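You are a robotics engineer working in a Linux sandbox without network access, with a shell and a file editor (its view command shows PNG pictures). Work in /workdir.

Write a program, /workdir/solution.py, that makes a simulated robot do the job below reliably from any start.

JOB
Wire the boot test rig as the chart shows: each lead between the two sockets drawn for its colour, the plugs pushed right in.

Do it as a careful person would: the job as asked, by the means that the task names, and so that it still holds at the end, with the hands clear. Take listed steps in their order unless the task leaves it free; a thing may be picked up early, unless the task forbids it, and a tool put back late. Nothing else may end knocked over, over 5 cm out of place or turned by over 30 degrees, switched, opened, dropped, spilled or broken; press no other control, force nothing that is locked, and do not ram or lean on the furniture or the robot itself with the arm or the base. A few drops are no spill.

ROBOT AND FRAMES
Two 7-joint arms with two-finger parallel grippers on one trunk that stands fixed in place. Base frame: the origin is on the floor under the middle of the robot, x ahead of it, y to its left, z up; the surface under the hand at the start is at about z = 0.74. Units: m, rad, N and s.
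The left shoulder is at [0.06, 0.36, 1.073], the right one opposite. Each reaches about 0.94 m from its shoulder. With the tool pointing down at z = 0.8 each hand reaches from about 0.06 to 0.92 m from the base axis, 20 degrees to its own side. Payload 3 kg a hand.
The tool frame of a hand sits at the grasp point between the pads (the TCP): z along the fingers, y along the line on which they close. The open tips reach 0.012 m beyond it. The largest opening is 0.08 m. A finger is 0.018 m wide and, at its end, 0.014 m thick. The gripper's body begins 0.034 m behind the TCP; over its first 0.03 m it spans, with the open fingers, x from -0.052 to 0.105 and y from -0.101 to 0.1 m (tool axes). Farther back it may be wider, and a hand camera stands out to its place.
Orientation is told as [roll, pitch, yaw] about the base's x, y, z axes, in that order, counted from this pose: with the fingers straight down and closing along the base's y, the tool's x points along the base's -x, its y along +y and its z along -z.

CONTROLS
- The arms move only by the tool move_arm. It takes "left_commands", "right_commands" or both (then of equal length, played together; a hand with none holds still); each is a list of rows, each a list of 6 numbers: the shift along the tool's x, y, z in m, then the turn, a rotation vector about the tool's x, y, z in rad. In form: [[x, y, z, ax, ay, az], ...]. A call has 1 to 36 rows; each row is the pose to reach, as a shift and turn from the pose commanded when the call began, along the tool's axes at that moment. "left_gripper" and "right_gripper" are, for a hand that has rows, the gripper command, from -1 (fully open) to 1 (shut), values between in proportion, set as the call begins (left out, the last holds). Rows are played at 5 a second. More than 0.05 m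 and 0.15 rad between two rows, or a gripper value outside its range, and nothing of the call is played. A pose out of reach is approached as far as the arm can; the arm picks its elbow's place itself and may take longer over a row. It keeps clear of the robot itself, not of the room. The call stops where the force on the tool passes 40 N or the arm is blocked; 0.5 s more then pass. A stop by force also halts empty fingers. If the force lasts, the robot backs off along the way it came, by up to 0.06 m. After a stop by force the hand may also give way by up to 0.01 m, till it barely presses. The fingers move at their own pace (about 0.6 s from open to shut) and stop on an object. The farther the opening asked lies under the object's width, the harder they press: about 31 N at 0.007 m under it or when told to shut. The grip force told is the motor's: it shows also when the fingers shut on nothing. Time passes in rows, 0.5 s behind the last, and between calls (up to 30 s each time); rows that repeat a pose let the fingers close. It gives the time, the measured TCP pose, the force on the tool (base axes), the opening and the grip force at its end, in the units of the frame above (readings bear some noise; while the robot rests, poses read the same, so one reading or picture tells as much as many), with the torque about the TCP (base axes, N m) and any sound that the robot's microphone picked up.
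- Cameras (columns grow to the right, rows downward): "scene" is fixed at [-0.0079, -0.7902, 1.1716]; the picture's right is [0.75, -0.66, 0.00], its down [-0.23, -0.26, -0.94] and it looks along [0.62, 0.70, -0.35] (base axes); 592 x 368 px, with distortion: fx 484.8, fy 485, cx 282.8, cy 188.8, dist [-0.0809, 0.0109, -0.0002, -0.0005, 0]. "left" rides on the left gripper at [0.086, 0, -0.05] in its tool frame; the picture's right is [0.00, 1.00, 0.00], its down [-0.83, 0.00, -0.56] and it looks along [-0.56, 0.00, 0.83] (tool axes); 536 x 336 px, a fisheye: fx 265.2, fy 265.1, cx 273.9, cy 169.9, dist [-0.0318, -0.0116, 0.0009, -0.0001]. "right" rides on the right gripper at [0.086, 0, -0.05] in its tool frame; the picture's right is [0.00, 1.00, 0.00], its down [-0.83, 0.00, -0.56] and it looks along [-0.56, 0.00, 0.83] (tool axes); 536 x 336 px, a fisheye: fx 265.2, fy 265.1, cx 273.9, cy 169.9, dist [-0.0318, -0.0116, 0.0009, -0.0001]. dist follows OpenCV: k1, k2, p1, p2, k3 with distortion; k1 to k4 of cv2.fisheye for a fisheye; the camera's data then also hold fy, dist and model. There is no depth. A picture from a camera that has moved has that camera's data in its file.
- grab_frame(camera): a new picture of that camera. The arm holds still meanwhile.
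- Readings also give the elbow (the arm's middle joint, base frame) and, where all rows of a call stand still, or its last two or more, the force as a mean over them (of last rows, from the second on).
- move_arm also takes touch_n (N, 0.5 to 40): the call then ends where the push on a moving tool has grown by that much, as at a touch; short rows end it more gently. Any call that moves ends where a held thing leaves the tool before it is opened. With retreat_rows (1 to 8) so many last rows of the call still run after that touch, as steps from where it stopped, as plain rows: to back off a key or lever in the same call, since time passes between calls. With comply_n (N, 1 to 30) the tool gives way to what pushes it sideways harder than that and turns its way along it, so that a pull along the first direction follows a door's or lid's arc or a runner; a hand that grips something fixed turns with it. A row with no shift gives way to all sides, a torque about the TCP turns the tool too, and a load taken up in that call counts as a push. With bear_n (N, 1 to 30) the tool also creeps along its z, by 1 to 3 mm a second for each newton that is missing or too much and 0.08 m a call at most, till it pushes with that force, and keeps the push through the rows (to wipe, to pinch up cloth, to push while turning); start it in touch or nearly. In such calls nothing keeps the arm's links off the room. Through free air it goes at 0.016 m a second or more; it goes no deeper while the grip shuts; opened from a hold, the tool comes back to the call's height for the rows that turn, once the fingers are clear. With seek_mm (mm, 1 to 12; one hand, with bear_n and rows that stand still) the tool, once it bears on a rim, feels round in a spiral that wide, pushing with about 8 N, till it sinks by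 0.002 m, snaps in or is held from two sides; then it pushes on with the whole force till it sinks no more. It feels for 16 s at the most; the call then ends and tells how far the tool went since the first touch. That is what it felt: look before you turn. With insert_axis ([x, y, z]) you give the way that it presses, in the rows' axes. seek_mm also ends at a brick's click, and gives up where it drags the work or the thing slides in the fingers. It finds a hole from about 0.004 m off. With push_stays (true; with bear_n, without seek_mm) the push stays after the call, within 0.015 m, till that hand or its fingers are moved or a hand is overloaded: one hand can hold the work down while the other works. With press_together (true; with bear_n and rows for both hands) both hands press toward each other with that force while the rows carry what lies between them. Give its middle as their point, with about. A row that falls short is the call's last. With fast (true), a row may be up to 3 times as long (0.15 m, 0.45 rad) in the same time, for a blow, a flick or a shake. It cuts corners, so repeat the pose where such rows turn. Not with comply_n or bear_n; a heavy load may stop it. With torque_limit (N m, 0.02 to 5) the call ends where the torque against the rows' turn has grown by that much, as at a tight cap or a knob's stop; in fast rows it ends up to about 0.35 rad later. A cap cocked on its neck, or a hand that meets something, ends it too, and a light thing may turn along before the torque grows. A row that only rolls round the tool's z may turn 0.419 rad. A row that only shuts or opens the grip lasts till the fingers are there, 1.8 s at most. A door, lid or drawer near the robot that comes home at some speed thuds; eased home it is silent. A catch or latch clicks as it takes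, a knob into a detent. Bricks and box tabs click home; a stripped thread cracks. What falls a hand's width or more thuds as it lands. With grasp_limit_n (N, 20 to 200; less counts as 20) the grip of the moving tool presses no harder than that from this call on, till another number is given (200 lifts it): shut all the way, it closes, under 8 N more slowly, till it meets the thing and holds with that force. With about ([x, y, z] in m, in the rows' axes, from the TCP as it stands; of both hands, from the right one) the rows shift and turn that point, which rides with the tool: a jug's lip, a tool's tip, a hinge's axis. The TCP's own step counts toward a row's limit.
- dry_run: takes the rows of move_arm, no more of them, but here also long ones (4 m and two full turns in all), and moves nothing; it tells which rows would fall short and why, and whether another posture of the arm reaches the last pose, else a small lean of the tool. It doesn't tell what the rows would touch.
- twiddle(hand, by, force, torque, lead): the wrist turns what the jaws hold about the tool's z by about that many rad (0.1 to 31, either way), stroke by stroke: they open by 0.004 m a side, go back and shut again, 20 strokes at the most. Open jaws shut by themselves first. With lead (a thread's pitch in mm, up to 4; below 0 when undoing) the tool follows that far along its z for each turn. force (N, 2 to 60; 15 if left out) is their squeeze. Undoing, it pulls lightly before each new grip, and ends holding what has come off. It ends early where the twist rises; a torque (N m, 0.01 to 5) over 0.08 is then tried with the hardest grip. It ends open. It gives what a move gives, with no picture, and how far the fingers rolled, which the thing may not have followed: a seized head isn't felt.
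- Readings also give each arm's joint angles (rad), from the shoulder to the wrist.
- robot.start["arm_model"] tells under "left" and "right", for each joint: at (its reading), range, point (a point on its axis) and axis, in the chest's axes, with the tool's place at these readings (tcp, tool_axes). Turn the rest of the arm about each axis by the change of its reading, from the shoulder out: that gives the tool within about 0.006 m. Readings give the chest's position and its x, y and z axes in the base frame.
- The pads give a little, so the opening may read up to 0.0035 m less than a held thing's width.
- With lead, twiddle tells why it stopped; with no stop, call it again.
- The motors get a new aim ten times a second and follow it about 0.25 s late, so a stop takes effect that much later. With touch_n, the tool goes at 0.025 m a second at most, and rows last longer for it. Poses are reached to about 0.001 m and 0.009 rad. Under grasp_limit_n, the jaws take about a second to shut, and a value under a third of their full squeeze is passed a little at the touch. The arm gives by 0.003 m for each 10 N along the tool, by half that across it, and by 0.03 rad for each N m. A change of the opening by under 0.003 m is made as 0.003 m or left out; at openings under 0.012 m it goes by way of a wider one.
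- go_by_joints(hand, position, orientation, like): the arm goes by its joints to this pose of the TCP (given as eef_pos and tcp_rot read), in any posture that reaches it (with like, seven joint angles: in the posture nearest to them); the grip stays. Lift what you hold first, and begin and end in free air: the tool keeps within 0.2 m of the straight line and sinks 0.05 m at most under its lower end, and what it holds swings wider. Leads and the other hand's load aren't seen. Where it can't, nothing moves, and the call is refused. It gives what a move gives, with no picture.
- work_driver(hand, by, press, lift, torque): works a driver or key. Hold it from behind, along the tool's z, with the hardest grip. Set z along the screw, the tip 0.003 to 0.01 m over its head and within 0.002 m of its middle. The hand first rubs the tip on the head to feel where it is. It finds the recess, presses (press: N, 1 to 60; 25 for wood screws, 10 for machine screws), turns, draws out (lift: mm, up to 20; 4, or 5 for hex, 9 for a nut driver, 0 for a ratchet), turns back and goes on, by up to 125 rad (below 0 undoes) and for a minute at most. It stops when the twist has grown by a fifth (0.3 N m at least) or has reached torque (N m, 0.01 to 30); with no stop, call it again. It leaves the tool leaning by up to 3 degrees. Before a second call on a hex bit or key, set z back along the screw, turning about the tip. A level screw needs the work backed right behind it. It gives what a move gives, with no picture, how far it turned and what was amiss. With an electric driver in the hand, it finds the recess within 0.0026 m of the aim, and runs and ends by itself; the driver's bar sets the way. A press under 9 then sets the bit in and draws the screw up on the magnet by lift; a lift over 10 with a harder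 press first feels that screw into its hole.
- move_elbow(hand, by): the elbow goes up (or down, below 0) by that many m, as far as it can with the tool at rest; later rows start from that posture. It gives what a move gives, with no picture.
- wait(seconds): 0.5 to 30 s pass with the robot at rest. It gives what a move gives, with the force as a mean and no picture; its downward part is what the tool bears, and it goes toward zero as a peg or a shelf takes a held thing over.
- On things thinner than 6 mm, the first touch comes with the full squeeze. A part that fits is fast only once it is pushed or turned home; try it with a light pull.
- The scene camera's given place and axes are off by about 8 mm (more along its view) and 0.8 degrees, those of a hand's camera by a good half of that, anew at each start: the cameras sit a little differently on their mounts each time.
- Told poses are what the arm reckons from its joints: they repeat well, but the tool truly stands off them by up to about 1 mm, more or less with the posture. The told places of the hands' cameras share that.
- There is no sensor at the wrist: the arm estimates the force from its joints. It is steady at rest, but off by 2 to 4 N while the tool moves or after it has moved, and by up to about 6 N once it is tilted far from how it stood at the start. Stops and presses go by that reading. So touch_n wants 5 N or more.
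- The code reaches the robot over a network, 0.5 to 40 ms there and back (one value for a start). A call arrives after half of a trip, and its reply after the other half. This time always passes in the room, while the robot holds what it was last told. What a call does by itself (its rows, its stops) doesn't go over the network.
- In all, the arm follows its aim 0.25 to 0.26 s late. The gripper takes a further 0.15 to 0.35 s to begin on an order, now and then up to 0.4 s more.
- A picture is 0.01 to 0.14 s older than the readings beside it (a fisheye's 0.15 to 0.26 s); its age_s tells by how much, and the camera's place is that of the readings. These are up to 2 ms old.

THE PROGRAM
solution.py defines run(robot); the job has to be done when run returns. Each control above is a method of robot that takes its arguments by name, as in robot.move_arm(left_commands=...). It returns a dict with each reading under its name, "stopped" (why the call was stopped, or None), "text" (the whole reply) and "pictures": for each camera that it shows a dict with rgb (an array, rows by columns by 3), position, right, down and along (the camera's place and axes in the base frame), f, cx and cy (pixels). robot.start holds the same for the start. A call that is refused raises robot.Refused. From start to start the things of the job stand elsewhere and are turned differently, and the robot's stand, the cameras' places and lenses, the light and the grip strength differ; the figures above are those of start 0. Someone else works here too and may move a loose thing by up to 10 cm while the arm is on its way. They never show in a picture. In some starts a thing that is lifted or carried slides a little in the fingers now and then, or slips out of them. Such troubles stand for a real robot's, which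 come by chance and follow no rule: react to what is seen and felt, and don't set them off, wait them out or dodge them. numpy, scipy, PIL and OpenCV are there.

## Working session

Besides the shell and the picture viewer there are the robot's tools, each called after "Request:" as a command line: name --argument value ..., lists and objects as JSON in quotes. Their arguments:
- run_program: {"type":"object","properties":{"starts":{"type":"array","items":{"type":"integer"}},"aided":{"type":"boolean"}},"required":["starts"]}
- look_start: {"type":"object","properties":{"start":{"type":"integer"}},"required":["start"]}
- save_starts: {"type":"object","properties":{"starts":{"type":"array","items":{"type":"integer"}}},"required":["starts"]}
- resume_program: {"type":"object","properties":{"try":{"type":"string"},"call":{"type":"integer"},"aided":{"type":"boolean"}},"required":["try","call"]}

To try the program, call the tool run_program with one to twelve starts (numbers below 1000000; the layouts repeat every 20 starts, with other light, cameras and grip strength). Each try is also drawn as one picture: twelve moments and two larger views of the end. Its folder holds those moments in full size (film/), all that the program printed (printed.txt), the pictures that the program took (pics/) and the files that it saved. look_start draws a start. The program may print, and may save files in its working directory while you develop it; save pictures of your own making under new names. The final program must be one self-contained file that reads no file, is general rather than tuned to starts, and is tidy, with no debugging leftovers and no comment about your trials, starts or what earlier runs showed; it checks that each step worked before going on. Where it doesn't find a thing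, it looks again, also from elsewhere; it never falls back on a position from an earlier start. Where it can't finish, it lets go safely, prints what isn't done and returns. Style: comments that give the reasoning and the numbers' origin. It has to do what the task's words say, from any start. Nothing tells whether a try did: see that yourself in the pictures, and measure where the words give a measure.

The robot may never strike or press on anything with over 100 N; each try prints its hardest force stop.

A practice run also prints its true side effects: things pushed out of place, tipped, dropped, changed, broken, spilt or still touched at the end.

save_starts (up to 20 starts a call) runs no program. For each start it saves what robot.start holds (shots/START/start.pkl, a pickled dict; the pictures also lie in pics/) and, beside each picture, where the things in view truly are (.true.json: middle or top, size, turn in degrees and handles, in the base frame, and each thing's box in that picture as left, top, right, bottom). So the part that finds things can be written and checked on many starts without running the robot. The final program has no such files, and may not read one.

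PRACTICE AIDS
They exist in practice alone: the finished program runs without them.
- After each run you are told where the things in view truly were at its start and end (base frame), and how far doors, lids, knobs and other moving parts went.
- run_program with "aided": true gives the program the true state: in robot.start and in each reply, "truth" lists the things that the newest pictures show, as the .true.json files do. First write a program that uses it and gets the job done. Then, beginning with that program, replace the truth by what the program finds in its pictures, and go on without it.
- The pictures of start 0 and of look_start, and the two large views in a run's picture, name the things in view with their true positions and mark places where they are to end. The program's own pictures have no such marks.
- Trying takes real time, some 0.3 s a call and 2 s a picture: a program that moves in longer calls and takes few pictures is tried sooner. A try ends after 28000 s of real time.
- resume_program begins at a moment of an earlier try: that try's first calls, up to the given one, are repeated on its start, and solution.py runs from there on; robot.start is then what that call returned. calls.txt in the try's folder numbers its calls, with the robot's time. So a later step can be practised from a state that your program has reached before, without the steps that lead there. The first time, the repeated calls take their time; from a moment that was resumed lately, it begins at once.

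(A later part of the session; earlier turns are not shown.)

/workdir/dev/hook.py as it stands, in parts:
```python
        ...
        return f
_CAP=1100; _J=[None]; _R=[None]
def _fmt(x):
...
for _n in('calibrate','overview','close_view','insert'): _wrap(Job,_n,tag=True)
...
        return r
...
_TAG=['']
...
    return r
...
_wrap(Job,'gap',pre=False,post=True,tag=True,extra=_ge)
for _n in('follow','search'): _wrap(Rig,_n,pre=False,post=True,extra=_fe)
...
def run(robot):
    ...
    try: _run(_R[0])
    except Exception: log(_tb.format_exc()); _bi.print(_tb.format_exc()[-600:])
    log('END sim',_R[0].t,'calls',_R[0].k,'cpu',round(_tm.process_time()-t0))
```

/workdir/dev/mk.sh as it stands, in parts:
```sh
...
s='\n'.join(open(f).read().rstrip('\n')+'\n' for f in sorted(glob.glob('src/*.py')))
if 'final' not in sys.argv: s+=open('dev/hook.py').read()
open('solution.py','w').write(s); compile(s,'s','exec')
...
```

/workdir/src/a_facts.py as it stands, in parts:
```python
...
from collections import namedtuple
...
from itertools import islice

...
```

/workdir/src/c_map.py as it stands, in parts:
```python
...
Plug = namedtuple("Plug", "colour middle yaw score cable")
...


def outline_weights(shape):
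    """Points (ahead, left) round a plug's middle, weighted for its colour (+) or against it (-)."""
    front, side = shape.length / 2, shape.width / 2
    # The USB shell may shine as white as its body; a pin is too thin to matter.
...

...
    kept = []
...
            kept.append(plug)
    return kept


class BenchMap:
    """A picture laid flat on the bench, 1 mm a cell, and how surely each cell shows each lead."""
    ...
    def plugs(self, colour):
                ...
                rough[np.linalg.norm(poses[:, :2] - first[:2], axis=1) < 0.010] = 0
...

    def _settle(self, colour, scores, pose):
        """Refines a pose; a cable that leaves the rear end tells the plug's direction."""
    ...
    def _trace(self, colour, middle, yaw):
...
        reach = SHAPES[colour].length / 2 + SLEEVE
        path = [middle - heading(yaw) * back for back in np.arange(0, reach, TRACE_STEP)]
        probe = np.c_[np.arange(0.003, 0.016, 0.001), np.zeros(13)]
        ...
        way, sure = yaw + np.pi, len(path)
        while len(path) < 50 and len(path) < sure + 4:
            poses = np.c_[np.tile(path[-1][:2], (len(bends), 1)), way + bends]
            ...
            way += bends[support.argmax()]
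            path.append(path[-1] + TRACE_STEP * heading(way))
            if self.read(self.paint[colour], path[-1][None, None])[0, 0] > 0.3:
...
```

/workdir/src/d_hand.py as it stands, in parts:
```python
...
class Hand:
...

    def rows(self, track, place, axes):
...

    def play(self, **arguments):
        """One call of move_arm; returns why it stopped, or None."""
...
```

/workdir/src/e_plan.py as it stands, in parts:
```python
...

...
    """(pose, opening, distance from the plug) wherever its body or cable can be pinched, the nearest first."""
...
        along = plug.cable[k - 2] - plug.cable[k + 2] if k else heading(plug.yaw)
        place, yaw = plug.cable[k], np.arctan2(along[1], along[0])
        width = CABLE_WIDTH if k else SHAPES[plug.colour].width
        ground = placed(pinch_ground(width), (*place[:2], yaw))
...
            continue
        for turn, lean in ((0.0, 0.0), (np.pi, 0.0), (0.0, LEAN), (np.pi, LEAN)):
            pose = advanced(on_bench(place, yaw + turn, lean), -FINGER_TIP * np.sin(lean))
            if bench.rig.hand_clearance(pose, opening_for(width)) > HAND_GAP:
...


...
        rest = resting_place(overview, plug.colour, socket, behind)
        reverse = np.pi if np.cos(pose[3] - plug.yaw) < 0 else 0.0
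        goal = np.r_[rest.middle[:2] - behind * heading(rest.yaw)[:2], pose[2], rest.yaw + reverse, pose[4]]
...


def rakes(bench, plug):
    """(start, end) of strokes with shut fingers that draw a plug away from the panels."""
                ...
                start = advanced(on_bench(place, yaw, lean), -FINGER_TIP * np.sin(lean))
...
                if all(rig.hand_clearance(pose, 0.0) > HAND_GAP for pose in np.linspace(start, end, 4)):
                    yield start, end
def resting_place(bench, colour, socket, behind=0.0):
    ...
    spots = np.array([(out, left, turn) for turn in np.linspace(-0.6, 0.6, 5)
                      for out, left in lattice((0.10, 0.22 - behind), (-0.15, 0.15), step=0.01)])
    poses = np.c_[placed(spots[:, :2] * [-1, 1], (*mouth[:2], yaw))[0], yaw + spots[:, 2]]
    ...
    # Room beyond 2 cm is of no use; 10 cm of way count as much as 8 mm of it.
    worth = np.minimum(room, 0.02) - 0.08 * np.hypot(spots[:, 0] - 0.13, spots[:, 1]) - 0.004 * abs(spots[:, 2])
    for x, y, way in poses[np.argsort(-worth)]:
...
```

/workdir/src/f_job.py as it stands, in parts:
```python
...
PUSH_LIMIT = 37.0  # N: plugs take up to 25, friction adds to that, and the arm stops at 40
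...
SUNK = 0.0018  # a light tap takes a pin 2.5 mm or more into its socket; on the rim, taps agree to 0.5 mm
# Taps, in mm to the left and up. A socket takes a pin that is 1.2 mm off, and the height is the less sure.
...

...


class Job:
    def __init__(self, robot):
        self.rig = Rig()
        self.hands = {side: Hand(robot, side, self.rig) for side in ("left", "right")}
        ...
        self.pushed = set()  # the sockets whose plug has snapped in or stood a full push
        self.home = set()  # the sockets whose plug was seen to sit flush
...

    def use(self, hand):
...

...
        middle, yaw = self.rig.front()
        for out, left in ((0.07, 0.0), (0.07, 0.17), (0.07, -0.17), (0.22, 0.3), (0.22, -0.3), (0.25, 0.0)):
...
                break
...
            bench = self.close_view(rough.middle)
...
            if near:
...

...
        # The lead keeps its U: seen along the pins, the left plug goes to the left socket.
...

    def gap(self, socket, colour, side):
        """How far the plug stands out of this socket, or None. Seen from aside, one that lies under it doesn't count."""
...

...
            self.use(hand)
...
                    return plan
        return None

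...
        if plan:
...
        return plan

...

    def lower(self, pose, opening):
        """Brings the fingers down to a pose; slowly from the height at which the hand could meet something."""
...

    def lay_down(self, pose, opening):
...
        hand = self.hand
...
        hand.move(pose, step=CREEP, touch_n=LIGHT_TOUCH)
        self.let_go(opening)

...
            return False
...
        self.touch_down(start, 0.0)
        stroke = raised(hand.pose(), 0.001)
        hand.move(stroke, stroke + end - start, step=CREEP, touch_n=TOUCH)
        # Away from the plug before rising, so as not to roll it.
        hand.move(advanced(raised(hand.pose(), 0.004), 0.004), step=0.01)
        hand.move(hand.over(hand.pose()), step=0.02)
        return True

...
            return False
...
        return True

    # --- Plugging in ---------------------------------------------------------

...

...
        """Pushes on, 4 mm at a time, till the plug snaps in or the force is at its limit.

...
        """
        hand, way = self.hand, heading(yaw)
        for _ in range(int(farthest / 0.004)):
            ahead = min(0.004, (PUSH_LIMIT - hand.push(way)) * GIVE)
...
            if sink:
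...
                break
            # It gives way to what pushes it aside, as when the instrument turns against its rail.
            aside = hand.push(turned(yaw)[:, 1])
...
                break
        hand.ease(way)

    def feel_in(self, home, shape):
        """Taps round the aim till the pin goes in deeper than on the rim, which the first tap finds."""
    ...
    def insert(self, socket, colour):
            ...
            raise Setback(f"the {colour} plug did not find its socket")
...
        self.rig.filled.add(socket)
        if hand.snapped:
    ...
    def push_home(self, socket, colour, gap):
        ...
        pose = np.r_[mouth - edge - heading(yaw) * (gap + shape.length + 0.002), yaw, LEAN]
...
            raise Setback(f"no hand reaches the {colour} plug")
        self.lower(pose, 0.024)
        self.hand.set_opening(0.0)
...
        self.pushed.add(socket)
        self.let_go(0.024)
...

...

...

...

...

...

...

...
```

```bash
cd /workdir && sed -i 's/ramp(contrast, 0.70, 0.50)/ramp(contrast, 0.68, 0.47)/' src/c_map.py && python - <<'E'
exec(open('dev/ed.py').read())
f='src/d_hand.py'
between(f,'    def rows(self, track, place, axes):','    def play(self','''    def rows(self, track, place, axes):
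        """The track as rows of move_arm; turns are counted on beyond half a turn."""
        rows, last = [], np.zeros(3)
        for to, turned_to, _ in track:
            turn = Rotation.from_matrix(axes.T @ turned_to).as_rotvec()
            long_way = turn * (1 - 2 * np.pi / max(np.linalg.norm(turn), 1e-6))
            last = min(turn, long_way, key=lambda turn: np.linalg.norm(turn - last))
            rows.append(np.r_[(to - place) @ axes, last].tolist())
        return {f"{self.side}_commands": rows}

''')
f='src/e_plan.py'
between(f,'def pinches(bench, plug):','def rakes(','''def pinches(bench, plug, farthest, room):
    """(pose, opening, distance from the plug) wherever its body or cable can be pinched, the nearest first."""
    for k in (0, *range(7, min(len(plug.cable) - 2, 1 + int(farthest / TRACE_STEP)))):
        along = plug.cable[k - 2] - plug.cable[k + 2] if k else heading(plug.yaw)
        place, yaw = plug.cable[k], np.arctan2(along[1], along[0])
        width = CABLE_WIDTH if k else SHAPES[plug.colour].width
        ground = placed(pinch_ground(width), (*place[:2], yaw))
        if bench.read(bench.free_room(plug, k + 10), ground).min() < room or bench.read(bench.open_top, ground).mean() < 0.9:
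            continue
        for turn, lean in ((0.0, 0.0), (np.pi, 0.0), (0.0, LEAN), (np.pi, LEAN)):
            pose = advanced(on_bench(place, yaw + turn, lean), -FINGER_TIP * np.sin(lean))
            if bench.rig.hand_clearance(pose, opening_for(width)) > HAND_GAP:
                yield pose, opening_for(width), k * TRACE_STEP


def tows(overview, bench, plug, socket, farthest, room):
    """(pinch, release, opening) of ways to lay a plug down before its socket."""
    for pose, opening, behind in islice(pinches(bench, plug, farthest, room), 12):
        behind = min(behind, 0.12)  # the pinch stays over the bench; a longer piece of cable bends anyway
        rest = resting_place(overview, plug.colour, socket, behind)
        reverse = np.pi if np.cos(pose[3] - plug.yaw) < 0 else 0.0
        goal = np.r_[rest.middle[:2] - behind * heading(rest.yaw)[:2], pose[2], rest.yaw + reverse, pose[4]]
        if bench.rig.hand_clearance(goal, opening) > HAND_GAP:
            yield pose, goal, opening


''')
rep(f,'''                # Half the hand's width and 3 cm: from there a plug can be gripped at any heading.
                short = 0.131 - rig.clearance(plug.cable[k][None])
                end = advanced(start, -np.clip(short, 0.02, 0.07) - (beyond - 0.013))
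''','''                # Half the hand's width and 2 cm: from there a plug can be gripped at any heading.
                short = 0.121 - rig.clearance(plug.cable[k][None])
                end = advanced(start, -np.clip(short, 0.015, 0.07) - (beyond - 0.013))
''')
rep(f,'lattice((0.08, max(0.08, 0.21 - behind)), (-0.15, 0.15), step=0.01)','lattice((0.10, 0.22 - behind), (-0.15, 0.15), step=0.01)')
rep(f,'np.hypot(spots[:, 0] - 0.12, spots[:, 1])','np.hypot(spots[:, 0] - 0.13, spots[:, 1])')
f='src/c_map.py'
rep(f,'''

def outline_weights''','''TRACE_STEP = 0.005


def outline_weights''')
rep(f,'''"""Follows the cable for up to 20 cm in 5 mm steps, also under a crossing one."""
        step = 0.005
''','''"""Follows the cable for up to 25 cm, also under a crossing one."""
''')
rep(f,'np.arange(0, reach, step)]','np.arange(0, reach, TRACE_STEP)]')
rep(f,'while len(path) < 40 and','while len(path) < 50 and')
rep(f,'path[-1] + step * heading(way)','path[-1] + TRACE_STEP * heading(way)')

f='src/f_job.py'
rep(f,'''        self.home = set()  # the sockets whose plug was seen to sit flush
''','''        self.home = set()  # the sockets whose plug was seen to sit flush
        self.tried = []  # the poses at which the fingers have come down for the present plug
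''')
between(f,'    def find_plugs(self','    def gap(self','''    def sight_plugs(self, colour, count):
        """(overview, close view, plug) for up to so many loose plugs, the one farther from the panels first."""
        overview = self.overview()
        plugs = overview.plugs(colour)
        middle, yaw = self.rig.front()
        for out, left in ((0.07, 0.0), (0.07, 0.17), (0.07, -0.17), (0.22, 0.3), (0.22, -0.3), (0.25, 0.0)):
            if plugs and plugs[0].score > SURE:
                break
            plugs = distinct(plugs + self.close_view(middle + turned(yaw) @ [-out, left, 0.0]).plugs(colour))
        for rough in sorted(plugs[:count], key=lambda plug: (plug.score < SURE, plug.middle @ heading(yaw))):
            bench = self.close_view(rough.middle)
            near = [plug for plug in bench.plugs(colour) if np.linalg.norm(plug.middle - rough.middle) < 0.025]
            if near:
                yield Sighting(overview, bench, near[0], self.sockets_for(near[0], [p for p in plugs[:count] if p is not rough]))

    def sockets_for(self, plug, others):
        """The lead's empty sockets, the better one for this plug first."""
        sockets = self.unwired(plug.colour)
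        # The lead keeps its U: seen along the pins, the left plug goes to the left socket.
        if others and (others[0].middle - plug.middle) @ turned(plug.yaw)[:, 1] > 0:
            return sockets[::-1]
        return sockets

''')
between(f,'    def hand_for(self','    def lower(self','''    def reachable(self, plans):
        """The first plan whose first two poses a hand reaches, or None. That hand is then the one in use."""
        for hand in sorted(self.hands.values(), key=lambda hand: hand is not self.hand) if plans else ():
            self.use(hand)
            for plan in plans:
                if hand.reaches(*plan[:2]):
                    return plan
        return None

    def choose(self, plans):
        """The same among the plans that don't repeat a try: that would fail in the same way."""
        plan = self.reachable(list(islice((plan for plan in plans if not self.was_tried(plan[0])), 6)))
        if plan:
            self.tried.append(plan[0])
        return plan

    def was_tried(self, pose):
        return any(np.linalg.norm(pose[:2] - old[:2]) < 0.012 and abs(wrapped(pose[3] - old[3])) < 0.3
                   and pose[4] == old[4] for old in self.tried)

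''')
between(f,'    def lay_down(self','    # --- Plugging in','''    def lay_down(self, pose, opening):
        """Lets go 4 mm over the bench, the thickness of a cable that may lie there."""
        hand = self.hand
        pose = hand.wound(raised(pose, 0.004))
        hand.move(*hand.way_over(pose), step=0.02)
        hand.move(pose, step=CREEP, touch_n=LIGHT_TOUCH)
        self.let_go(opening)

    def rake(self, sighting):
        """Draws a plug away from the panels if the hand has no room over it; says whether it did."""
        _, bench, plug, _ = sighting
        plan = grip_clearance(self.rig, plug) < HAND_GAP and self.choose(rakes(bench, plug))
        if not plan:
            return False
        hand, (start, end) = self.hand, plan
        self.touch_down(start, 0.0)
        stroke = raised(hand.pose(), 0.001)
        hand.move(stroke, stroke + end - start, step=CREEP, touch_n=TOUCH)
        # Away from the plug before rising, so as not to roll it.
        hand.move(advanced(raised(hand.pose(), 0.004), 0.004), step=0.01)
        hand.move(hand.over(hand.pose()), step=0.02)
        return True

    def tow(self, sighting, farthest, room):
        """Lifts a plug out by its body or cable and lays it before its socket; says whether it did."""
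        overview, bench, plug, sockets = sighting
        plan = self.choose(tows(overview, bench, plug, sockets[0], farthest, room))
        if not plan:
            return False
        hand, (pinch, release, opening) = self.hand, plan
        self.touch_down(pinch, opening)
        if hand.set_opening(0.0) < 0.001:
            raise Setback(f"the {plug.colour} lead was missed")
        # Guarded, in case a wired lead is caught too: then all is laid back.
        snagged = hand.move(*hand.way_over(release), step=CREEP, touch_n=TOUCH)
        self.lay_down(pinch if snagged else release, opening)
        return True

''')
between(f,'    def press(self','    def feel_in(','''    def press(self, yaw, farthest, sag):
        """Pushes on, 4 mm at a time, till the plug snaps in or the force is at its limit.

        A slanting pin wedges: while it resists, the hand sinks by up to sag, and the plug pivots in the pads.
        """
        hand, way = self.hand, heading(yaw)
        for _ in range(int(farthest / 0.004)):
            ahead = min(0.004, (PUSH_LIMIT - hand.push(way)) * GIVE)
            sink = np.clip(sag, -0.003, 0.003) if hand.push(way) > LIGHT_TOUCH else 0.0
            if sink:
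                ahead, sag = min(ahead, 0.001), sag - sink
            elif ahead < 0.0007:
                break
            # It gives way to what pushes it aside, as when the instrument turns against its rail.
            aside = hand.push(turned(yaw)[:, 1])
            if hand.snapped or hand.shove(turned(yaw) @ [ahead, -0.00015 * (aside - np.clip(aside, -3, 3)), -sink], 2):
                break
        hand.ease(way)

''')
rep(f,'''        # The pin, the arm's give at the limit, and the 3 cm by which the instrument may slide to its rail.
        self.press(home[3], shape.pin + PUSH_LIMIT * GIVE + 0.03)
''','''        # A plug whose tail was propped up on the bench is held nose down, and finds the socket
        # with the hand too high. Its tip is some 1.7 times that excess lower than its middle.
        excess = hand.pose()[2] - home[2]
        self.press(home[3], shape.pin + PUSH_LIMIT * GIVE + SLIDE + 0.012, 1.7 * excess if excess > 0.0015 else 0.0)
''')
rep(f,'''        hand = self.hand if self.hand.reaches(pose) else self.hand_for(colour, pose)
        if not hand:
            raise Setback(f"no hand reaches the {colour} plug")
        self.use(hand)
        self.lower(pose, 0.024)
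        hand.set_opening(0.0)
        hand.snapped = False
        self.press(yaw, gap + PUSH_LIMIT * GIVE + 0.03)
''','''        if not self.reachable([(pose, advanced(pose, gap + 0.01))]):
            raise Setback(f"no hand reaches the {colour} plug")
        self.lower(pose, 0.024)
        self.hand.set_opening(0.0)
        self.hand.snapped = False
        # A plug that is less than half in droops, and is lifted on the way.
        self.press(yaw, gap + PUSH_LIMIT * GIVE + SLIDE, -0.003 if gap > shape.pin / 2 else 0.0)
''')
between(f,'    def plug_in(self','    def recover(','''    def plug_in(self, sighting, room):
        """Takes a plug from where it lies to a socket; says whether it could be gripped there."""
        overview, bench, plug, sockets = sighting
        colour, opening = plug.colour, opening_for(SHAPES[plug.colour].width)
        plan = (grip_clearance(self.rig, plug) > HAND_GAP and grip_room(bench, plug) >= room and self.choose(
            (grip_pose(plug), self.socket_pose(socket, colour, -SLIDE), socket) for socket in sockets))
        if not plan:
            return False
        hand, (grip, _, socket) = self.hand, plan
        self.touch_down(grip, opening)
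        hand.set_opening(0.0)
        self.check_hold(colour)
        try:
            hand.go(hand.over(hand.pose()), step=0.015)
            self.insert(socket, colour)
        except Setback:
            self.lay_down(grip_pose(resting_place(overview, colour, socket)), opening)
            raise
        self.tried.clear()
        self.check_socket(socket, colour)
        return True

    def advance(self, colour):
        """One step toward wiring this lead; says whether there was any to take."""
        for socket in self.rig.filled.intersection(self.unwired(colour)):
            self.check_socket(socket, colour)
            return True
        # The surest means first. The last two put up with a finger that comes down on another cable.
        means = (partial(self.plug_in, room=0.001), partial(self.tow, farthest=0.07, room=0.001), self.rake,
                 partial(self.tow, farthest=0.25, room=0.001),
                 partial(self.plug_in, room=0.0), partial(self.tow, farthest=0.25, room=0.0))
        sightings = []
        for sighting in self.sight_plugs(colour, len(self.unwired(colour))):
            if means[0](sighting):
                return True
            sightings.append(sighting)
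        if not sightings:
            raise Setback(f"no loose {colour} plug is in sight")
        return any(step(sighting) for step in means[1:] for sighting in sightings)

''')
between(f,'    def attempt(self','    def unwired(','''    def attempt(self, step, *arguments):
        """What the step returns; True after a setback, since another try may help."""
        try:
            return step(*arguments)
        except (Setback, self.hand.robot.Refused) as setback:
            print(f"Trying again: {setback}")
            self.recover()
            return True

''')
between(f,'    def wire(self):','            # Work on one lead','''    def wire_lead(self, colour):
        self.tried.clear()
        for step in range(8):
            if not self.unwired(colour):
                return
            if step == 0:
                self.use(self.hands[NEARER_HAND[colour]])
            if not self.attempt(self.advance, colour):
                return

    def wire(self):
        for hand in self.hands.values():
            self.calibrate(hand)
        # A lead that resists is left for the next round: by then the others lie differently.
        for _ in range(3):
            for colour in CHART:
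                self.wire_lead(colour)
''')
rep(f,'''SUNK = 0.0018''','''SLIDE = 0.03  # an instrument slides back by up to this much, to the rail behind it
SURE = 0.8  # plugs in plain view score 0.9 to 1.2, doubled cables up to 0.75
NEARER_HAND = {"black": "left", "red": "right", "yellow": "left", "white": "right"}
SUNK = 0.0018''')
rep(f,'''

class Job:''','''
# A loose plug with the two maps that show it, and the sockets that it may go to.
Sighting = namedtuple("Sighting", "overview bench plug sockets")


class Job:''')
rep(f,'''"""(overview, close view, plug) for up to so many loose plugs, the one farther from the panels first."""''','''"""Looks closely at up to so many loose plugs in turn, first at the one farther from the panels."""''')
rep('src/a_facts.py','from itertools import islice','from functools import partial\nfrom itertools import islice')
f='src/c_map.py'
between(f,'        kept = []\n','    def _settle(','''        return distinct(found)

''')
rep(f,'''class BenchMap:''','''def distinct(plugs):
    """The likely ones of these plugs that don't overlap a better one, the surest first."""
    kept = []
    for plug in sorted(plugs, key=lambda plug: -plug.score):
        offsets = [abs((plug.middle - other.middle) @ turned(other.yaw)) for other in kept]
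        if plug.score > 0.62 and all(ahead > 0.026 or left > 0.010 for ahead, left, _ in offsets):
            kept.append(plug)
    return kept


class BenchMap:''')
f='dev/hook.py'
between(f,"for _n in('advance','plug_in'","_wrap(Job,'gap'","""for _n in('advance','push_home','lay_down','press','touch_down'): _wrap(Job,_n)
def _tac(name):
    f=getattr(Job,name)
    def g(j,s,**k):
        _TAG[0]=f"{name.upper()} {_fmt(s.plug)} {_fmt(s.sockets)} {' '.join(map(str,k.values()))}"
        r=f(j,s,**k)
        if not r: log('  no',name,_fmt(s.plug),*k.values(),'clear %.3f room %.3f'%(grip_clearance(j.rig,s.plug),grip_room(s.bench,s.plug)))
        return r
    setattr(Job,name,g)
_TAG=['']
for _n in('plug_in','rake','tow'): _tac(_n)
_ch=Job.choose
def _nch(j,plans):
    r=_ch(j,plans)
    if r: log(_TAG[0],j.hand.side,_fmt(r[2]) if len(r)>2 else '')
    return r
Job.choose=_nch
""")
rep(f,"_wrap(globals(),'grip_room',pre=False,post=True)\n","")
E
cat dev/ed.py; dev/mk.sh; sed -n '/^Plug = /,/^def outline/p' solution.py
```

```text
def rep(f,a,b):
    f='/workdir/src/'+f if '/' not in f else f
    s=open(f).read(); assert s.count(a)==1,(f,s.count(a),a); open(f,'w').write(s.replace(a,b))
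def between(f,a,b,new):
    f='/workdir/src/'+f if '/' not in f else f
    s=open(f).read(); i=s.index(a); j=s.index(b,i+1) if b else len(s); open(f,'w').write(s[:i]+new+s[j:])
1477 solution.py
Plug = namedtuple("Plug", "colour middle yaw score cable")
TRACE_STEP = 0.005


def outline_weights(shape):
```

```bash
cd /workdir && sed -i 's/_CAP=1100/_CAP=1000/; s/_bi.print(_tb.format_exc()\[-600:\])/_bi.print(_tb.format_exc()[-60:])/' dev/hook.py && dev/mk.sh
```

```text
1477 solution.py
```

Request:
run_program --starts '[0,1,3,4,5,6,7,8]' --aided true

```text
start 0: the program ran to its end; ended at 763 s after 413 calls; force stops 0; side effects: none; picture: runs/009_start0/film.png
truly, at the start (base frame, m): black lead middle [0.451, 0.084, 0.743]; black test plug middle [0.484, -0.084, 0.746], turned 19.0 degrees; black test plug middle [0.529, -0.068, 0.746], turned 19.0 degrees; red lead middle [0.532, -0.358, 0.743]; red test plug middle [0.479, -0.244, 0.746], turned 22.0 degrees; red test plug middle [0.524, -0.226, 0.746], turned 22.0 degrees; yellow lead middle [0.366, 0.099, 0.743]; yellow test plug middle [0.402, -0.025, 0.746], turned 27.0 degrees; yellow test plug middle [0.445, -0.003, 0.746], turned 27.0 degrees; white lead middle [0.412, -0.366, 0.742]; white data plug middle [0.34, -0.214, 0.744], turned 17.0 degrees; white data plug middle [0.386, -0.2, 0.744], turned 17.0 degrees; bench supply middle [0.696, 0.015, 0.787], turned -91.0 degrees; ammeter middle [0.685, -0.156, 0.782], turned -96.0 degrees; boot dock middle [0.662, -0.316, 0.774], turned -102.0 degrees; wiring chart middle [0.871, -0.17, 0.917], turned -95.0 degrees
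truly, at the end (base frame, m): black lead middle [0.465, -0.108, 0.752]; black test plug middle [0.576, -0.303, 0.774], turned 82.0 degrees; black test plug middle [0.607, 0.036, 0.774], turned 89.0 degrees; red lead middle [0.481, -0.089, 0.755]; red test plug middle [0.605, -0.04, 0.774], turned -91.0 degrees; red test plug middle [0.6, -0.106, 0.774], turned -96.0 degrees; yellow lead middle [0.473, -0.176, 0.755]; yellow test plug middle [0.582, -0.262, 0.774], turned 82.0 degrees; yellow test plug middle [0.595, -0.147, 0.774], turned 84.0 degrees; white lead middle [0.466, -0.123, 0.756]; white data plug middle [0.603, 0.074, 0.774], turned -91.0 degrees; white data plug middle [0.567, -0.346, 0.775], turned -102.0 degrees
All eight plugs are home.

start 1: the program ran to its end; ended at 1001 s after 624 calls; force stops 10, the hardest at 103 N; side effects: none; picture: runs/009_start1/film.png
truly, at the start (base frame, m): black lead middle [0.624, 0.205, 0.743]; black test plug middle [0.582, 0.038, 0.746], turned -6.0 degrees; black test plug middle [0.63, 0.033, 0.746], turned -6.0 degrees; red lead middle [0.567, -0.271, 0.743]; red test plug middle [0.533, -0.145, 0.746], turned 4.0 degrees; red test plug middle [0.581, -0.142, 0.746], turned 4.0 degrees; yellow lead middle [0.523, 0.207, 0.743]; yellow test plug middle [0.471, 0.088, 0.746], turned -13.0 degrees; yellow test plug middle [0.518, 0.078, 0.746], turned -13.0 degrees; white lead middle [0.487, -0.246, 0.742]; white data plug middle [0.441, -0.096, 0.744], turned 27.0 degrees; white data plug middle [0.484, -0.074, 0.744], turned 27.0 degrees; boot dock middle [0.754, -0.209, 0.774], turned -98.0 degrees; bench supply middle [0.754, 0.133, 0.787], turned -91.0 degrees; ammeter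 middle [0.776, -0.04, 0.782], turned -89.0 degrees
truly, at the end (base frame, m): black lead middle [0.578, -0.033, 0.756]; black test plug middle [0.687, -0.216, 0.774], turned 90.0 degrees; black test plug middle [0.684, 0.138, 0.774], turned 91.0 degrees; red lead middle [0.563, 0.006, 0.755]; red test plug middle [0.684, 0.062, 0.774], turned -89.0 degrees; red test plug middle [0.685, -0.001, 0.774], turned -89.0 degrees; yellow lead middle [0.562, -0.111, 0.755]; yellow test plug middle [0.688, -0.174, 0.774], turned 90.0 degrees; yellow test plug middle [0.682, -0.043, 0.773], turned 91.0 degrees; white lead middle [0.541, -0.065, 0.76]; white data plug middle [0.679, 0.175, 0.774], turned -86.0 degrees; white data plug middle [0.527, -0.186, 0.754], turned 40.0 degrees; boot dock middle [0.779, -0.218, 0.774], turned -90.0 degrees; ammeter middle [0.777, -0.042, 0.782], turned -89.0 degrees
^^^^^^^^^^^^^^^^^^^^^^^^^^^^^^^^
RuntimeError: dev time cap

start 3: the program ran to its end; ended at 1002 s after 537 calls; force stops 0; side effects: none; picture: runs/009_start3/film.png
truly, at the start (base frame, m): black lead middle [0.561, 0.219, 0.745]; black test plug middle [0.615, 0.059, 0.746], turned 27.0 degrees; black test plug middle [0.658, 0.081, 0.746], turned 27.0 degrees; red lead middle [0.572, -0.193, 0.743]; red test plug middle [0.579, -0.064, 0.746], turned -14.0 degrees; red test plug middle [0.625, -0.075, 0.746], turned -14.0 degrees; yellow lead middle [0.573, 0.269, 0.743]; yellow test plug middle [0.524, 0.149, 0.746], turned -11.0 degrees; yellow test plug middle [0.571, 0.139, 0.746], turned -11.0 degrees; white lead middle [0.457, -0.206, 0.74]; white data plug middle [0.479, -0.04, 0.744], turned -16.0 degrees; white data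 plug middle [0.525, -0.053, 0.744], turned -16.0 degrees; bench supply middle [0.808, 0.157, 0.787], turned -88.0 degrees; boot dock middle [0.803, -0.182, 0.774], turned -95.0 degrees; ammeter middle [0.813, -0.015, 0.782], turned -87.0 degrees
truly, at the end (base frame, m): black lead middle [0.564, -0.033, 0.777]; black test plug middle [0.711, -0.163, 0.774], turned 82.0 degrees; black test plug middle [0.694, 0.131, 0.774], turned 106.0 degrees; red lead middle [0.593, 0.018, 0.756]; red test plug middle [0.715, 0.058, 0.774], turned -74.0 degrees; red test plug middle [0.72, 0.008, 0.774], turned -82.0 degrees; yellow lead middle [0.604, -0.11, 0.763]; yellow test plug middle [0.718, -0.121, 0.774], turned 82.0 degrees; yellow test plug middle [0.726, -0.033, 0.774], turned 98.0 degrees; white lead middle [0.496, -0.019, 0.747]; white data plug middle [0.68, 0.165, 0.773], turned -69.0 degrees; white data plug middle [0.528, -0.243, 0.748], turned -95.0 degrees; boot dock middle [0.802, -0.177, 0.774], turned -98.0 degrees; ammeter middle [0.815, -0.021, 0.782], turned -82.0 degrees
^^^^^^^^^^^^^^^^^^^^^^^^^^^^^^^^
RuntimeError: dev time cap

start 4: the program ran to its end; ended at 1004 s after 550 calls; force stops 1, the hardest at 42 N; side effects: red test lead is still touched; picture: runs/009_start4/film.png
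truly, at the start (base frame, m): black lead middle [0.52, 0.312, 0.743]; black test plug middle [0.461, 0.151, 0.746], turned -12.0 degrees; black test plug middle [0.507, 0.141, 0.746], turned -12.0 degrees; red lead middle [0.527, -0.15, 0.743]; red test plug middle [0.481, -0.044, 0.746], turned 33.0 degrees; red test plug middle [0.521, -0.017, 0.746], turned 33.0 degrees; yellow lead middle [0.407, 0.164, 0.743]; yellow test plug middle [0.39, 0.035, 0.746], turned 3.0 degrees; yellow test plug middle [0.438, 0.038, 0.746], turned 3.0 degrees; white lead middle [0.428, -0.232, 0.742]; white data plug middle [0.358, -0.079, 0.744], turned 16.0 degrees; white data plug middle [0.404, -0.066, 0.744], turned 16.0 degrees; bench supply middle [0.666, 0.14, 0.787], turned -88.0 degrees; boot dock middle [0.632, -0.225, 0.774], turned -108.0 degrees; ammeter middle [0.65, -0.046, 0.782], turned -96.0 degrees; wiring chart middle [0.888, -0.08, 0.917], turned -102.0 degrees
truly, at the end (base frame, m): black lead middle [0.509, -0.017, 0.754]; black test plug middle [0.578, -0.229, 0.774], turned -97.0 degrees; black test plug middle [0.623, 0.164, 0.774], turned -96.0 degrees; red lead middle [0.504, 0.04, 0.749]; red test plug middle [0.604, 0.001, 0.773], turned -96.0 degrees; red test plug middle [0.629, 0.042, 0.746], turned -53.0 degrees; yellow lead middle [0.474, -0.087, 0.757]; yellow test plug middle [0.584, -0.187, 0.774], turned 83.0 degrees; yellow test plug middle [0.599, -0.041, 0.774], turned 84.0 degrees; white lead middle [0.499, -0.029, 0.761]; white data plug middle [0.623, 0.201, 0.774], turned -93.0 degrees; white data plug middle [0.57, -0.273, 0.774], turned -97.0 degrees; ammeter middle [0.69, -0.051, 0.782], turned -96.0 degrees; bench supply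 middle [0.712, 0.135, 0.787], turned -96.0 degrees; boot dock middle [0.669, -0.241, 0.774], turned -96.0 degrees; wiring chart middle [0.888, -0.08, 0.917], turned -102.0 degrees
^^^^^^^^^^^^^^^^^^^^^^^^^^^^^^^^
RuntimeError: dev time cap

start 5: the program ran to its end; ended at 964 s after 545 calls; force stops 1, the hardest at 64 N; side effects: none; picture: runs/009_start5/film.png
truly, at the start (base frame, m): black lead middle [0.566, 0.24, 0.743]; black test plug middle [0.567, 0.068, 0.746], turned 8.0 degrees; black test plug middle [0.614, 0.075, 0.746], turned 8.0 degrees; red lead middle [0.611, -0.236, 0.743]; red test plug middle [0.588, -0.108, 0.746], turned -1.0 degrees; red test plug middle [0.636, -0.108, 0.746], turned -1.0 degrees; yellow lead middle [0.501, 0.225, 0.743]; yellow test plug middle [0.474, 0.098, 0.746], turned -1.0 degrees; yellow test plug middle [0.522, 0.097, 0.746], turned -1.0 degrees; white lead middle [0.553, -0.31, 0.742]; white data plug middle [0.49, -0.155, 0.744], turned 14.0 degrees; white data plug middle [0.537, -0.143, 0.744], turned 14.0 degrees; boot dock middle [0.79, -0.152, 0.774], turned -84.0 degrees; bench supply middle [0.74, 0.183, 0.787], turned -79.0 degrees; ammeter middle [0.771, 0.004, 0.782], turned -86.0 degrees
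truly, at the end (base frame, m): black lead middle [0.533, -0.01, 0.753]; black test plug middle [0.701, -0.16, 0.774], turned 96.0 degrees; black test plug middle [0.648, 0.186, 0.774], turned 101.0 degrees; red lead middle [0.553, 0.037, 0.757]; red test plug middle [0.663, 0.111, 0.774], turned -79.0 degrees; red test plug middle [0.679, 0.038, 0.774], turned -85.0 degrees; yellow lead middle [0.567, -0.065, 0.759]; yellow test plug middle [0.681, -0.004, 0.774], turned -86.0 degrees; yellow test plug middle [0.696, -0.118, 0.774], turned -84.0 degrees; white lead middle [0.55, -0.008, 0.758]; white data plug middle [0.638, 0.223, 0.774], turned -79.0 degrees; white data plug middle [0.702, -0.205, 0.774], turned -84.0 degrees
All eight plugs are home.

start 6: the program ran to its end; ended at 1003 s after 601 calls; force stops 0; side effects: none; picture: runs/009_start6/film.png
truly, at the start (base frame, m): black lead middle [0.441, 0.231, 0.743]; black test plug middle [0.508, 0.084, 0.746], turned 28.0 degrees; black test plug middle [0.556, 0.092, 0.746], turned 33.0 degrees; red lead middle [0.5, -0.217, 0.743]; red test plug middle [0.489, -0.087, 0.746], turned -6.0 degrees; red test plug middle [0.537, -0.092, 0.746], turned -6.0 degrees; yellow lead middle [0.394, 0.208, 0.744]; yellow test plug middle [0.361, 0.086, 0.746], turned 0.0 degrees; yellow test plug middle [0.408, 0.076, 0.746], turned -1.0 degrees; white lead middle [0.405, -0.36, 0.742]; white data plug middle [0.372, -0.195, 0.744], turned 3.0 degrees; white data plug middle [0.42, -0.193, 0.744], turned 3.0 degrees; boot dock middle [0.661, -0.236, 0.774], turned -98.0 degrees; bench supply middle [0.694, 0.103, 0.787], turned -87.0 degrees; ammeter middle [0.704, -0.067, 0.782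], turned -87.0 degrees
truly, at the end (base frame, m): black lead middle [0.461, -0.032, 0.753]; black test plug middle [0.574, -0.225, 0.774], turned 83.0 degrees; black test plug middle [0.604, 0.117, 0.774], turned -87.0 degrees; red lead middle [0.485, 0.002, 0.755]; red test plug middle [0.608, 0.041, 0.774], turned -87.0 degrees; red test plug middle [0.611, -0.029, 0.774], turned -87.0 degrees; yellow lead middle [0.458, -0.018, 0.754]; yellow test plug middle [0.292, 0.015, 0.735], turned 73.0 degrees; yellow test plug middle [0.613, -0.071, 0.774], turned -87.0 degrees; white lead middle [0.458, -0.047, 0.756]; white data plug middle [0.598, 0.155, 0.774], turned -87.0 degrees; white data plug middle [0.565, -0.269, 0.774], turned -97.0 degrees; boot dock middle [0.664, -0.238, 0.774], turned -97.0 degrees; ammeter middle [0.704, -0.066, 0.782], turned -87.0 degrees
^^^^^^^^^^^^^^^^^^^^^^^^^^^^^^^^
RuntimeError: dev time cap

start 7: the program ran to its end; ended at 1001 s after 638 calls; force stops 0; side effects: yellow test lead a on the floor; yellow test lead b on the floor; picture: runs/009_start7/film.png
truly, at the start (base frame, m): black lead middle [0.594, 0.153, 0.743]; black test plug middle [0.586, -0.019, 0.746], turned 7.0 degrees; black test plug middle [0.635, -0.014, 0.746], turned 6.0 degrees; red lead middle [0.616, -0.259, 0.743]; red test plug middle [0.592, -0.135, 0.746], turned 7.0 degrees; red test plug middle [0.64, -0.129, 0.746], turned 7.0 degrees; yellow lead middle [0.559, 0.147, 0.745]; yellow test plug middle [0.474, 0.047, 0.746], turned -30.0 degrees; yellow test plug middle [0.514, 0.027, 0.746], turned -30.0 degrees; white lead middle [0.49, -0.316, 0.742]; white data plug middle [0.475, -0.149, 0.744],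 turned -3.0 degrees; white data plug middle [0.523, -0.151, 0.744], turned -3.0 degrees; boot dock middle [0.741, -0.288, 0.774], turned -99.0 degrees; bench supply middle [0.783, 0.043, 0.787], turned -95.0 degrees; ammeter middle [0.796, -0.124, 0.782], turned -93.0 degrees
truly, at the end (base frame, m): black lead middle [0.469, 0.08, 0.658]; black test plug middle [0.696, 0.068, 0.774], turned 86.0 degrees; black test plug middle [0.416, 0.083, 0.392], turned -174.0 degrees; red lead middle [0.574, -0.029, 0.756]; red test plug middle [0.69, -0.007, 0.774], turned -94.0 degrees; red test plug middle [0.708, -0.076, 0.774], turned -93.0 degrees; yellow lead middle [0.29, -0.502, 0.003]; white lead middle [0.574, -0.108, 0.755]; white data plug middle [0.694, 0.105, 0.774], turned -90.0 degrees; white data plug middle [0.69, -0.327, 0.773], turned -92.0 degrees; boot dock middle [0.788, -0.288, 0.774], turned -92.0 degrees; ammeter middle [0.796, -0.123, 0.782], turned -93.0 degrees; bench supply middle [0.785, 0.043, 0.787], turned -94.0 degrees
^^^^^^^^^^^^^^^^^^^^^^^^^^^^^^^^
RuntimeError: dev time cap

start 8: the program ran to its end; ended at 684 s after 357 calls; force stops 0; side effects: none; picture: runs/009_start8/film.png
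truly, at the start (base frame, m): black lead middle [0.476, 0.366, 0.743]; black test plug middle [0.51, 0.198, 0.746], turned 19.0 degrees; black test plug middle [0.555, 0.213, 0.746], turned 19.0 degrees; red lead middle [0.508, -0.053, 0.743]; red test plug middle [0.496, 0.077, 0.746], turned -6.0 degrees; red test plug middle [0.544, 0.072, 0.746], turned -6.0 degrees; yellow lead middle [0.384, 0.26, 0.743]; yellow test plug middle [0.365, 0.132, 0.746], turned 2.0 degrees; yellow test plug middle [0.413, 0.134, 0.746], turned 2.0 degrees; white lead middle [0.381, -0.236, 0.742]; white data plug middle [0.394, -0.068, 0.744], turned -13.0 degrees; white data plug middle [0.441, -0.079, 0.744], turned -13.0 degrees; boot dock middle [0.708, -0.099, 0.774], turned -87.0 degrees; ammeter middle [0.695, 0.061, 0.782], turned -86.0 degrees; wiring chart middle [0.925, 0.079, 0.917], turned -87.0 degrees; bench supply middle [0.704, 0.233, 0.787], turned -88.0 degrees
truly, at the end (base frame, m): black lead middle [0.473, 0.068, 0.751]; black test plug middle [0.617, -0.102, 0.774], turned 93.0 degrees; black test plug middle [0.612, 0.249, 0.774], turned 92.0 degrees; red lead middle [0.491, 0.131, 0.756]; red test plug middle [0.614, 0.173, 0.774], turned -88.0 degrees; red test plug middle [0.617, 0.101, 0.774], turned -89.0 degrees; yellow lead middle [0.496, -0.014, 0.756]; yellow test plug middle [0.615, -0.06, 0.774], turned 93.0 degrees; yellow test plug middle [0.619, 0.059, 0.774], turned 91.0 degrees; white lead middle [0.516, 0.066, 0.762]; white data plug middle [0.616, -0.147, 0.774], turned -88.0 degrees; white data plug middle [0.606, 0.287, 0.775], turned -87.0 degrees; pink phone body middle [0.435, -0.912, 0.758], turned -88.0 degrees; white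 pad middle [0.531, -0.908, 0.757], turned -88.0 degrees
All eight plugs are home.
```

```bash
cd /workdir && cat > dev/brief.sh <<'E'
#!/bin/bash
# brief.sh dir [from to]
grep -E "^(PRINT|PLUG_IN|RAKE|TOW|FLIP|STOW|FETCH|PUSH_HOME|END|REFUSED|  gap|  felt F)|HEARD|follow.*False|STOP.*(passed|blocked|left the|seek|sank|felt)" $1/log.txt | sed -E 's/p\[.*F\[[^]]*\]//; s/stopped in row//; s/the force on the tool passed its limit at/LIMIT/; s/\(the readings.*//; s/ err [^>]*>/>/; s/PRINT Trying again:/!/; s/ \(\(.*\)\)//; s/ 0\.001 / /' | awk '/^  gap/{split($0,a,"-> "); v=a[2]+0; if(a[2]!~/^None/ && v<0.002)next} /HEARD snap/{printf " +snap@%s",$2; next} {printf "\n%s",substr($0,1,100)} END{print ""}' | sed -n "${2:-1},${3:-50}p"
E
for s in 1 3 4; do dev/brief.sh runs/009_start$s; done
```

```text
RAKE <black [0.583, 0.043] -97 s1.16 n45>  left 
PLUG_IN <black [0.538, 0.045] -108 s1.15 n47> left (dock -)
  #70 123.1 l n2   w0.0108  STOP 2 (left): LIMIT 103 N 
  gap (dock -) black 1 -> 0.0030 true [3.2, -1.8, 0.0]
PUSH_HOME (dock -) black 0.0035 +snap@145.9
TOW <black [0.652, 0.026] -47 s1.15 n31> 0.07 left 0.0130
PLUG_IN <black [0.581, 0.155] -29 s1.02 n50> left (supply -) +snap@245.4
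TOW <red [0.534, -0.149] 95 s1.17 n50> 0.07 right 0.0130
PLUG_IN <red [0.614, -0.104] -20 s0.98 n26> right (ammeter A) +snap@355.9
PLUG_IN <red [0.568, 0.102] 48 s1.18 n50> 0.0 right (supply +) +snap@409.4
PLUG_IN <yellow [0.473, 0.086] -103 s1.19 n50> left (dock +) +snap@477.2
PLUG_IN <yellow [0.562, 0.048] 21 s1.04 n50> 0.0 left (ammeter COM)
  #289 527.2 l n2   w0.0108  STOP 2 (left): LIMIT 69 N 
  gap (ammeter COM) yellow 1 -> 0.0080 true [7.5, 0.3, 1.0]
PUSH_HOME (ammeter COM) yellow 0.0080
  #305 549.3 l n2   w0.0065  STOP 2 (left): LIMIT 40 N 
  gap (ammeter COM) yellow 1 -> 0.0040 true [3.5, -0.7, 1.0]
  gap (ammeter COM) yellow -1 -> 0.0040 true [3.5, -0.7, 1.0]
PUSH_HOME (ammeter COM) yellow 0.0040
  gap (ammeter COM) yellow 1 -> 0.0040 true [3.5, -0.7, 1.0]
  gap (ammeter COM) yellow -1 -> 0.0040 true [3.5, -0.7, 1.0]
! the yellow plug stands out by 4 mm
  gap (ammeter COM) yellow 1 -> 0.0040 true [3.5, -0.7, 1.0]
  gap (ammeter COM) yellow -1 -> 0.0040 true [3.5, -0.7, 1.0]
PUSH_HOME (ammeter COM) yellow 0.0040
  #342 597.0 l n2   w0.0047  STOP 2 (left): LIMIT 43 N 
  gap (ammeter COM) yellow 1 -> 0.0040 true [3.5, -0.7, 1.0]
  gap (ammeter COM) yellow -1 -> 0.0035 true [3.5, -0.7, 1.0]
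PUSH_HOME (ammeter COM) yellow 0.0035
  #358 619.0 l n2   w0.0065  STOP 2 (left): LIMIT 40 N 
  gap (ammeter COM) yellow 1 -> 0.0040 true [3.5, -0.7, 1.0]
  gap (ammeter COM) yellow -1 -> 0.0040 true [3.5, -0.7, 1.0]
! the yellow plug stands out by 4 mm
  gap (ammeter COM) yellow 1 -> 0.0040 true [3.5, -0.7, 1.0]
  gap (ammeter COM) yellow -1 -> 0.0035 true [3.5, -0.7, 1.0]
PUSH_HOME (ammeter COM) yellow 0.0035
  gap (ammeter COM) yellow 1 -> 0.0040 true [3.5, -0.7, 1.0]
  gap (ammeter COM) yellow -1 -> 0.0040 true [3.5, -0.7, 1.0]
PUSH_HOME (ammeter COM) yellow 0.0040
  gap (ammeter COM) yellow 1 -> 0.0040 true [3.5, -0.7, 1.0]
  gap (ammeter COM) yellow -1 -> 0.0040 true [3.5, -0.7, 1.0]
! the yellow plug stands out by 4 mm
  gap (ammeter COM) yellow 1 -> 0.0040 true [3.5, -0.7, 1.0]
  gap (ammeter COM) yellow -1 -> 0.0040 true [3.5, -0.7, 1.0]
PUSH_HOME (ammeter COM) yellow 0.0040
  gap (ammeter COM) yellow 1 -> 0.0040 true [3.5, -0.7, 1.0]
  gap (ammeter COM) yellow -1 -> 0.0040 true [3.5, -0.7, 1.0]
PUSH_HOME (ammeter COM) yellow 0.0040
  #433 716.3 l n2   w0.0065  STOP 2 (left): LIMIT 40 N 

PLUG_IN <black [0.614, 0.061] -63 s1.18 n50> left (dock -) +snap@93.6
TOW <black [0.67, 0.082] -51 s1.16 n31> 0.07 left 0.0130
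PLUG_IN <black [0.63, 0.2] 4 s1.00 n24> left (supply -) +snap@187.1
PLUG_IN <red [0.578, -0.068] 77 s1.16 n50> right (supply +) +snap@246.7
PLUG_IN <red [0.699, -0.036] -11 s0.97 n32> right (ammeter A) +snap@294.8
PLUG_IN <yellow [0.525, 0.152] -101 s1.18 n50> left (dock +) +snap@353.2
TOW <yellow [0.569, 0.123] 37 s1.19 n50> 0.07 left 0.0210
TOW <yellow [0.556, 0.127] 35 s0.93 n50> 0.07 left 0.0210
  follow  supply -> False 0.37 dz -0.6 err -1.2 -12.6 4.9d
  #238 456.7 l n7   w0.0207  STOP 4 (left): the held thing left the tool
TOW <yellow [0.609, -0.028] 5 s0.98 n50> 0.07 left 0.0130
PLUG_IN <yellow [0.634, -0.074] -4 s0.99 n31> left (ammeter COM) +snap@538.1
TOW <white [0.479, -0.039] 74 s1.11 n47> 0.07 right 0.0130
PLUG_IN <white [0.568, 0.123] 19 s1.13 n27> right (supply USB) +snap@636.8
TOW <white [0.523, -0.052] 59 s1.10 n50> 0.07 right 0.0130
TOW <white [0.551, -0.132] 29 s1.08 n50> 0.07 right 0.0130
PLUG_IN <white [0.589, -0.213] 17 s1.13 n50> right (dock USB)
! the white plug is not held properly
TOW <white [0.589, -0.213] 17 s1.14 n50> 0.07 right 0.0250
PLUG_IN <white [0.594, -0.273] -8 s1.13 n50> right (dock USB)
  felt False [-39.5  -0.3   6.3]
! the white plug did not find its socket
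PLUG_IN <white [0.605, -0.21] -7 s1.12 n50> right (dock USB)
  felt False [-38.6  -0.9   6.2]
! the white plug did not find its socket
PLUG_IN <white [0.527, -0.244] -5 s1.13 n50> right (dock USB)
END sim 1001.9 calls 538 cpu 60

TOW <black [0.462, 0.156] -103 s1.17 n45> 0.07 left 0.0130
TOW <black [0.458, -0.152] -17 s1.00 n50> 0.07 left 0.0210
PLUG_IN <black [0.461, -0.101] -18 s0.96 n50> left (dock -)
  gap (dock -) black 1 -> 0.0030 true [3.1, 0.4, 0.0]
PUSH_HOME (dock -) black 0.0035 +snap@219.2
TOW <black [0.581, 0.043] 23 s0.85 n30> 0.07 left 0.0130
PLUG_IN <black [0.481, 0.213] 46 s1.01 n36> right (supply -) +snap@328.4
RAKE <red [0.485, -0.047] 124 s1.16 n50>  right 
RAKE <red [0.525, -0.021] 124 s1.13 n50>  right 
TOW <red [0.468, -0.029] 138 s1.14 n50> 0.07 right 0.0130
PLUG_IN <red [0.47, -0.017] -84 s1.16 n47> right (ammeter A)
  gap (ammeter A) red -1 -> 0.0110 true [0.5, -0.6, 0.0]
PUSH_HOME (ammeter A) red 0.0110 +snap@503.2
! no loose red plug is in sight
! no loose red plug is in sight
! no loose red plug is in sight
! no loose red plug is in sight
PLUG_IN <yellow [0.39, 0.04] -87 s1.17 n50> left (dock +) +snap@595.9
TOW <yellow [0.457, 0.034] 27 s1.07 n50> 0.25 left 0.0130
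PLUG_IN <yellow [0.496, -0.023] -3 s1.02 n26> left (ammeter COM) +snap@683.7
TOW <white [0.375, -0.079] 94 s1.13 n46> 0.07 right 0.0130
PLUG_IN <white [0.459, 0.182] 22 s1.14 n34> right (supply USB)
  gap (supply USB) white -1 -> None true [2.6, 2.3, 0.0]
  gap (supply USB) white 1 -> 0.0135 true [2.6, 2.3, 0.0]
PUSH_HOME (supply USB) white 0.0135 +snap@824.9
TOW <white [0.406, -0.065] 106 s1.10 n50> 0.25 right 0.0130
  #463 856.4 r n36 {'touch_n': 10.0}  w0.0  STOP 33 (right): the held thing left the tool
TOW <white [0.447, -0.134] 28 s1.13 n50> 0.07 right 0.0130
PLUG_IN <white [0.44, -0.242] -34 s1.13 n50> right (dock USB)
  #510 946.2 r n2   w0.0151  STOP 2 (right): LIMIT 42 N 
  gap (dock USB) white -1 -> None true [4.9, -3.4, -1.0]
PUSH_HOME (dock USB) white 0.0035 +snap@964.9
TOW <red [0.625, 0.041] 36 s1.19 n26> 0.25 0.0 right 0.0130
! the right hand stopped:  23 (right hand): the force on the tool changed by as much as was asked; t
END sim 1004.4 calls 551 cpu 64
```

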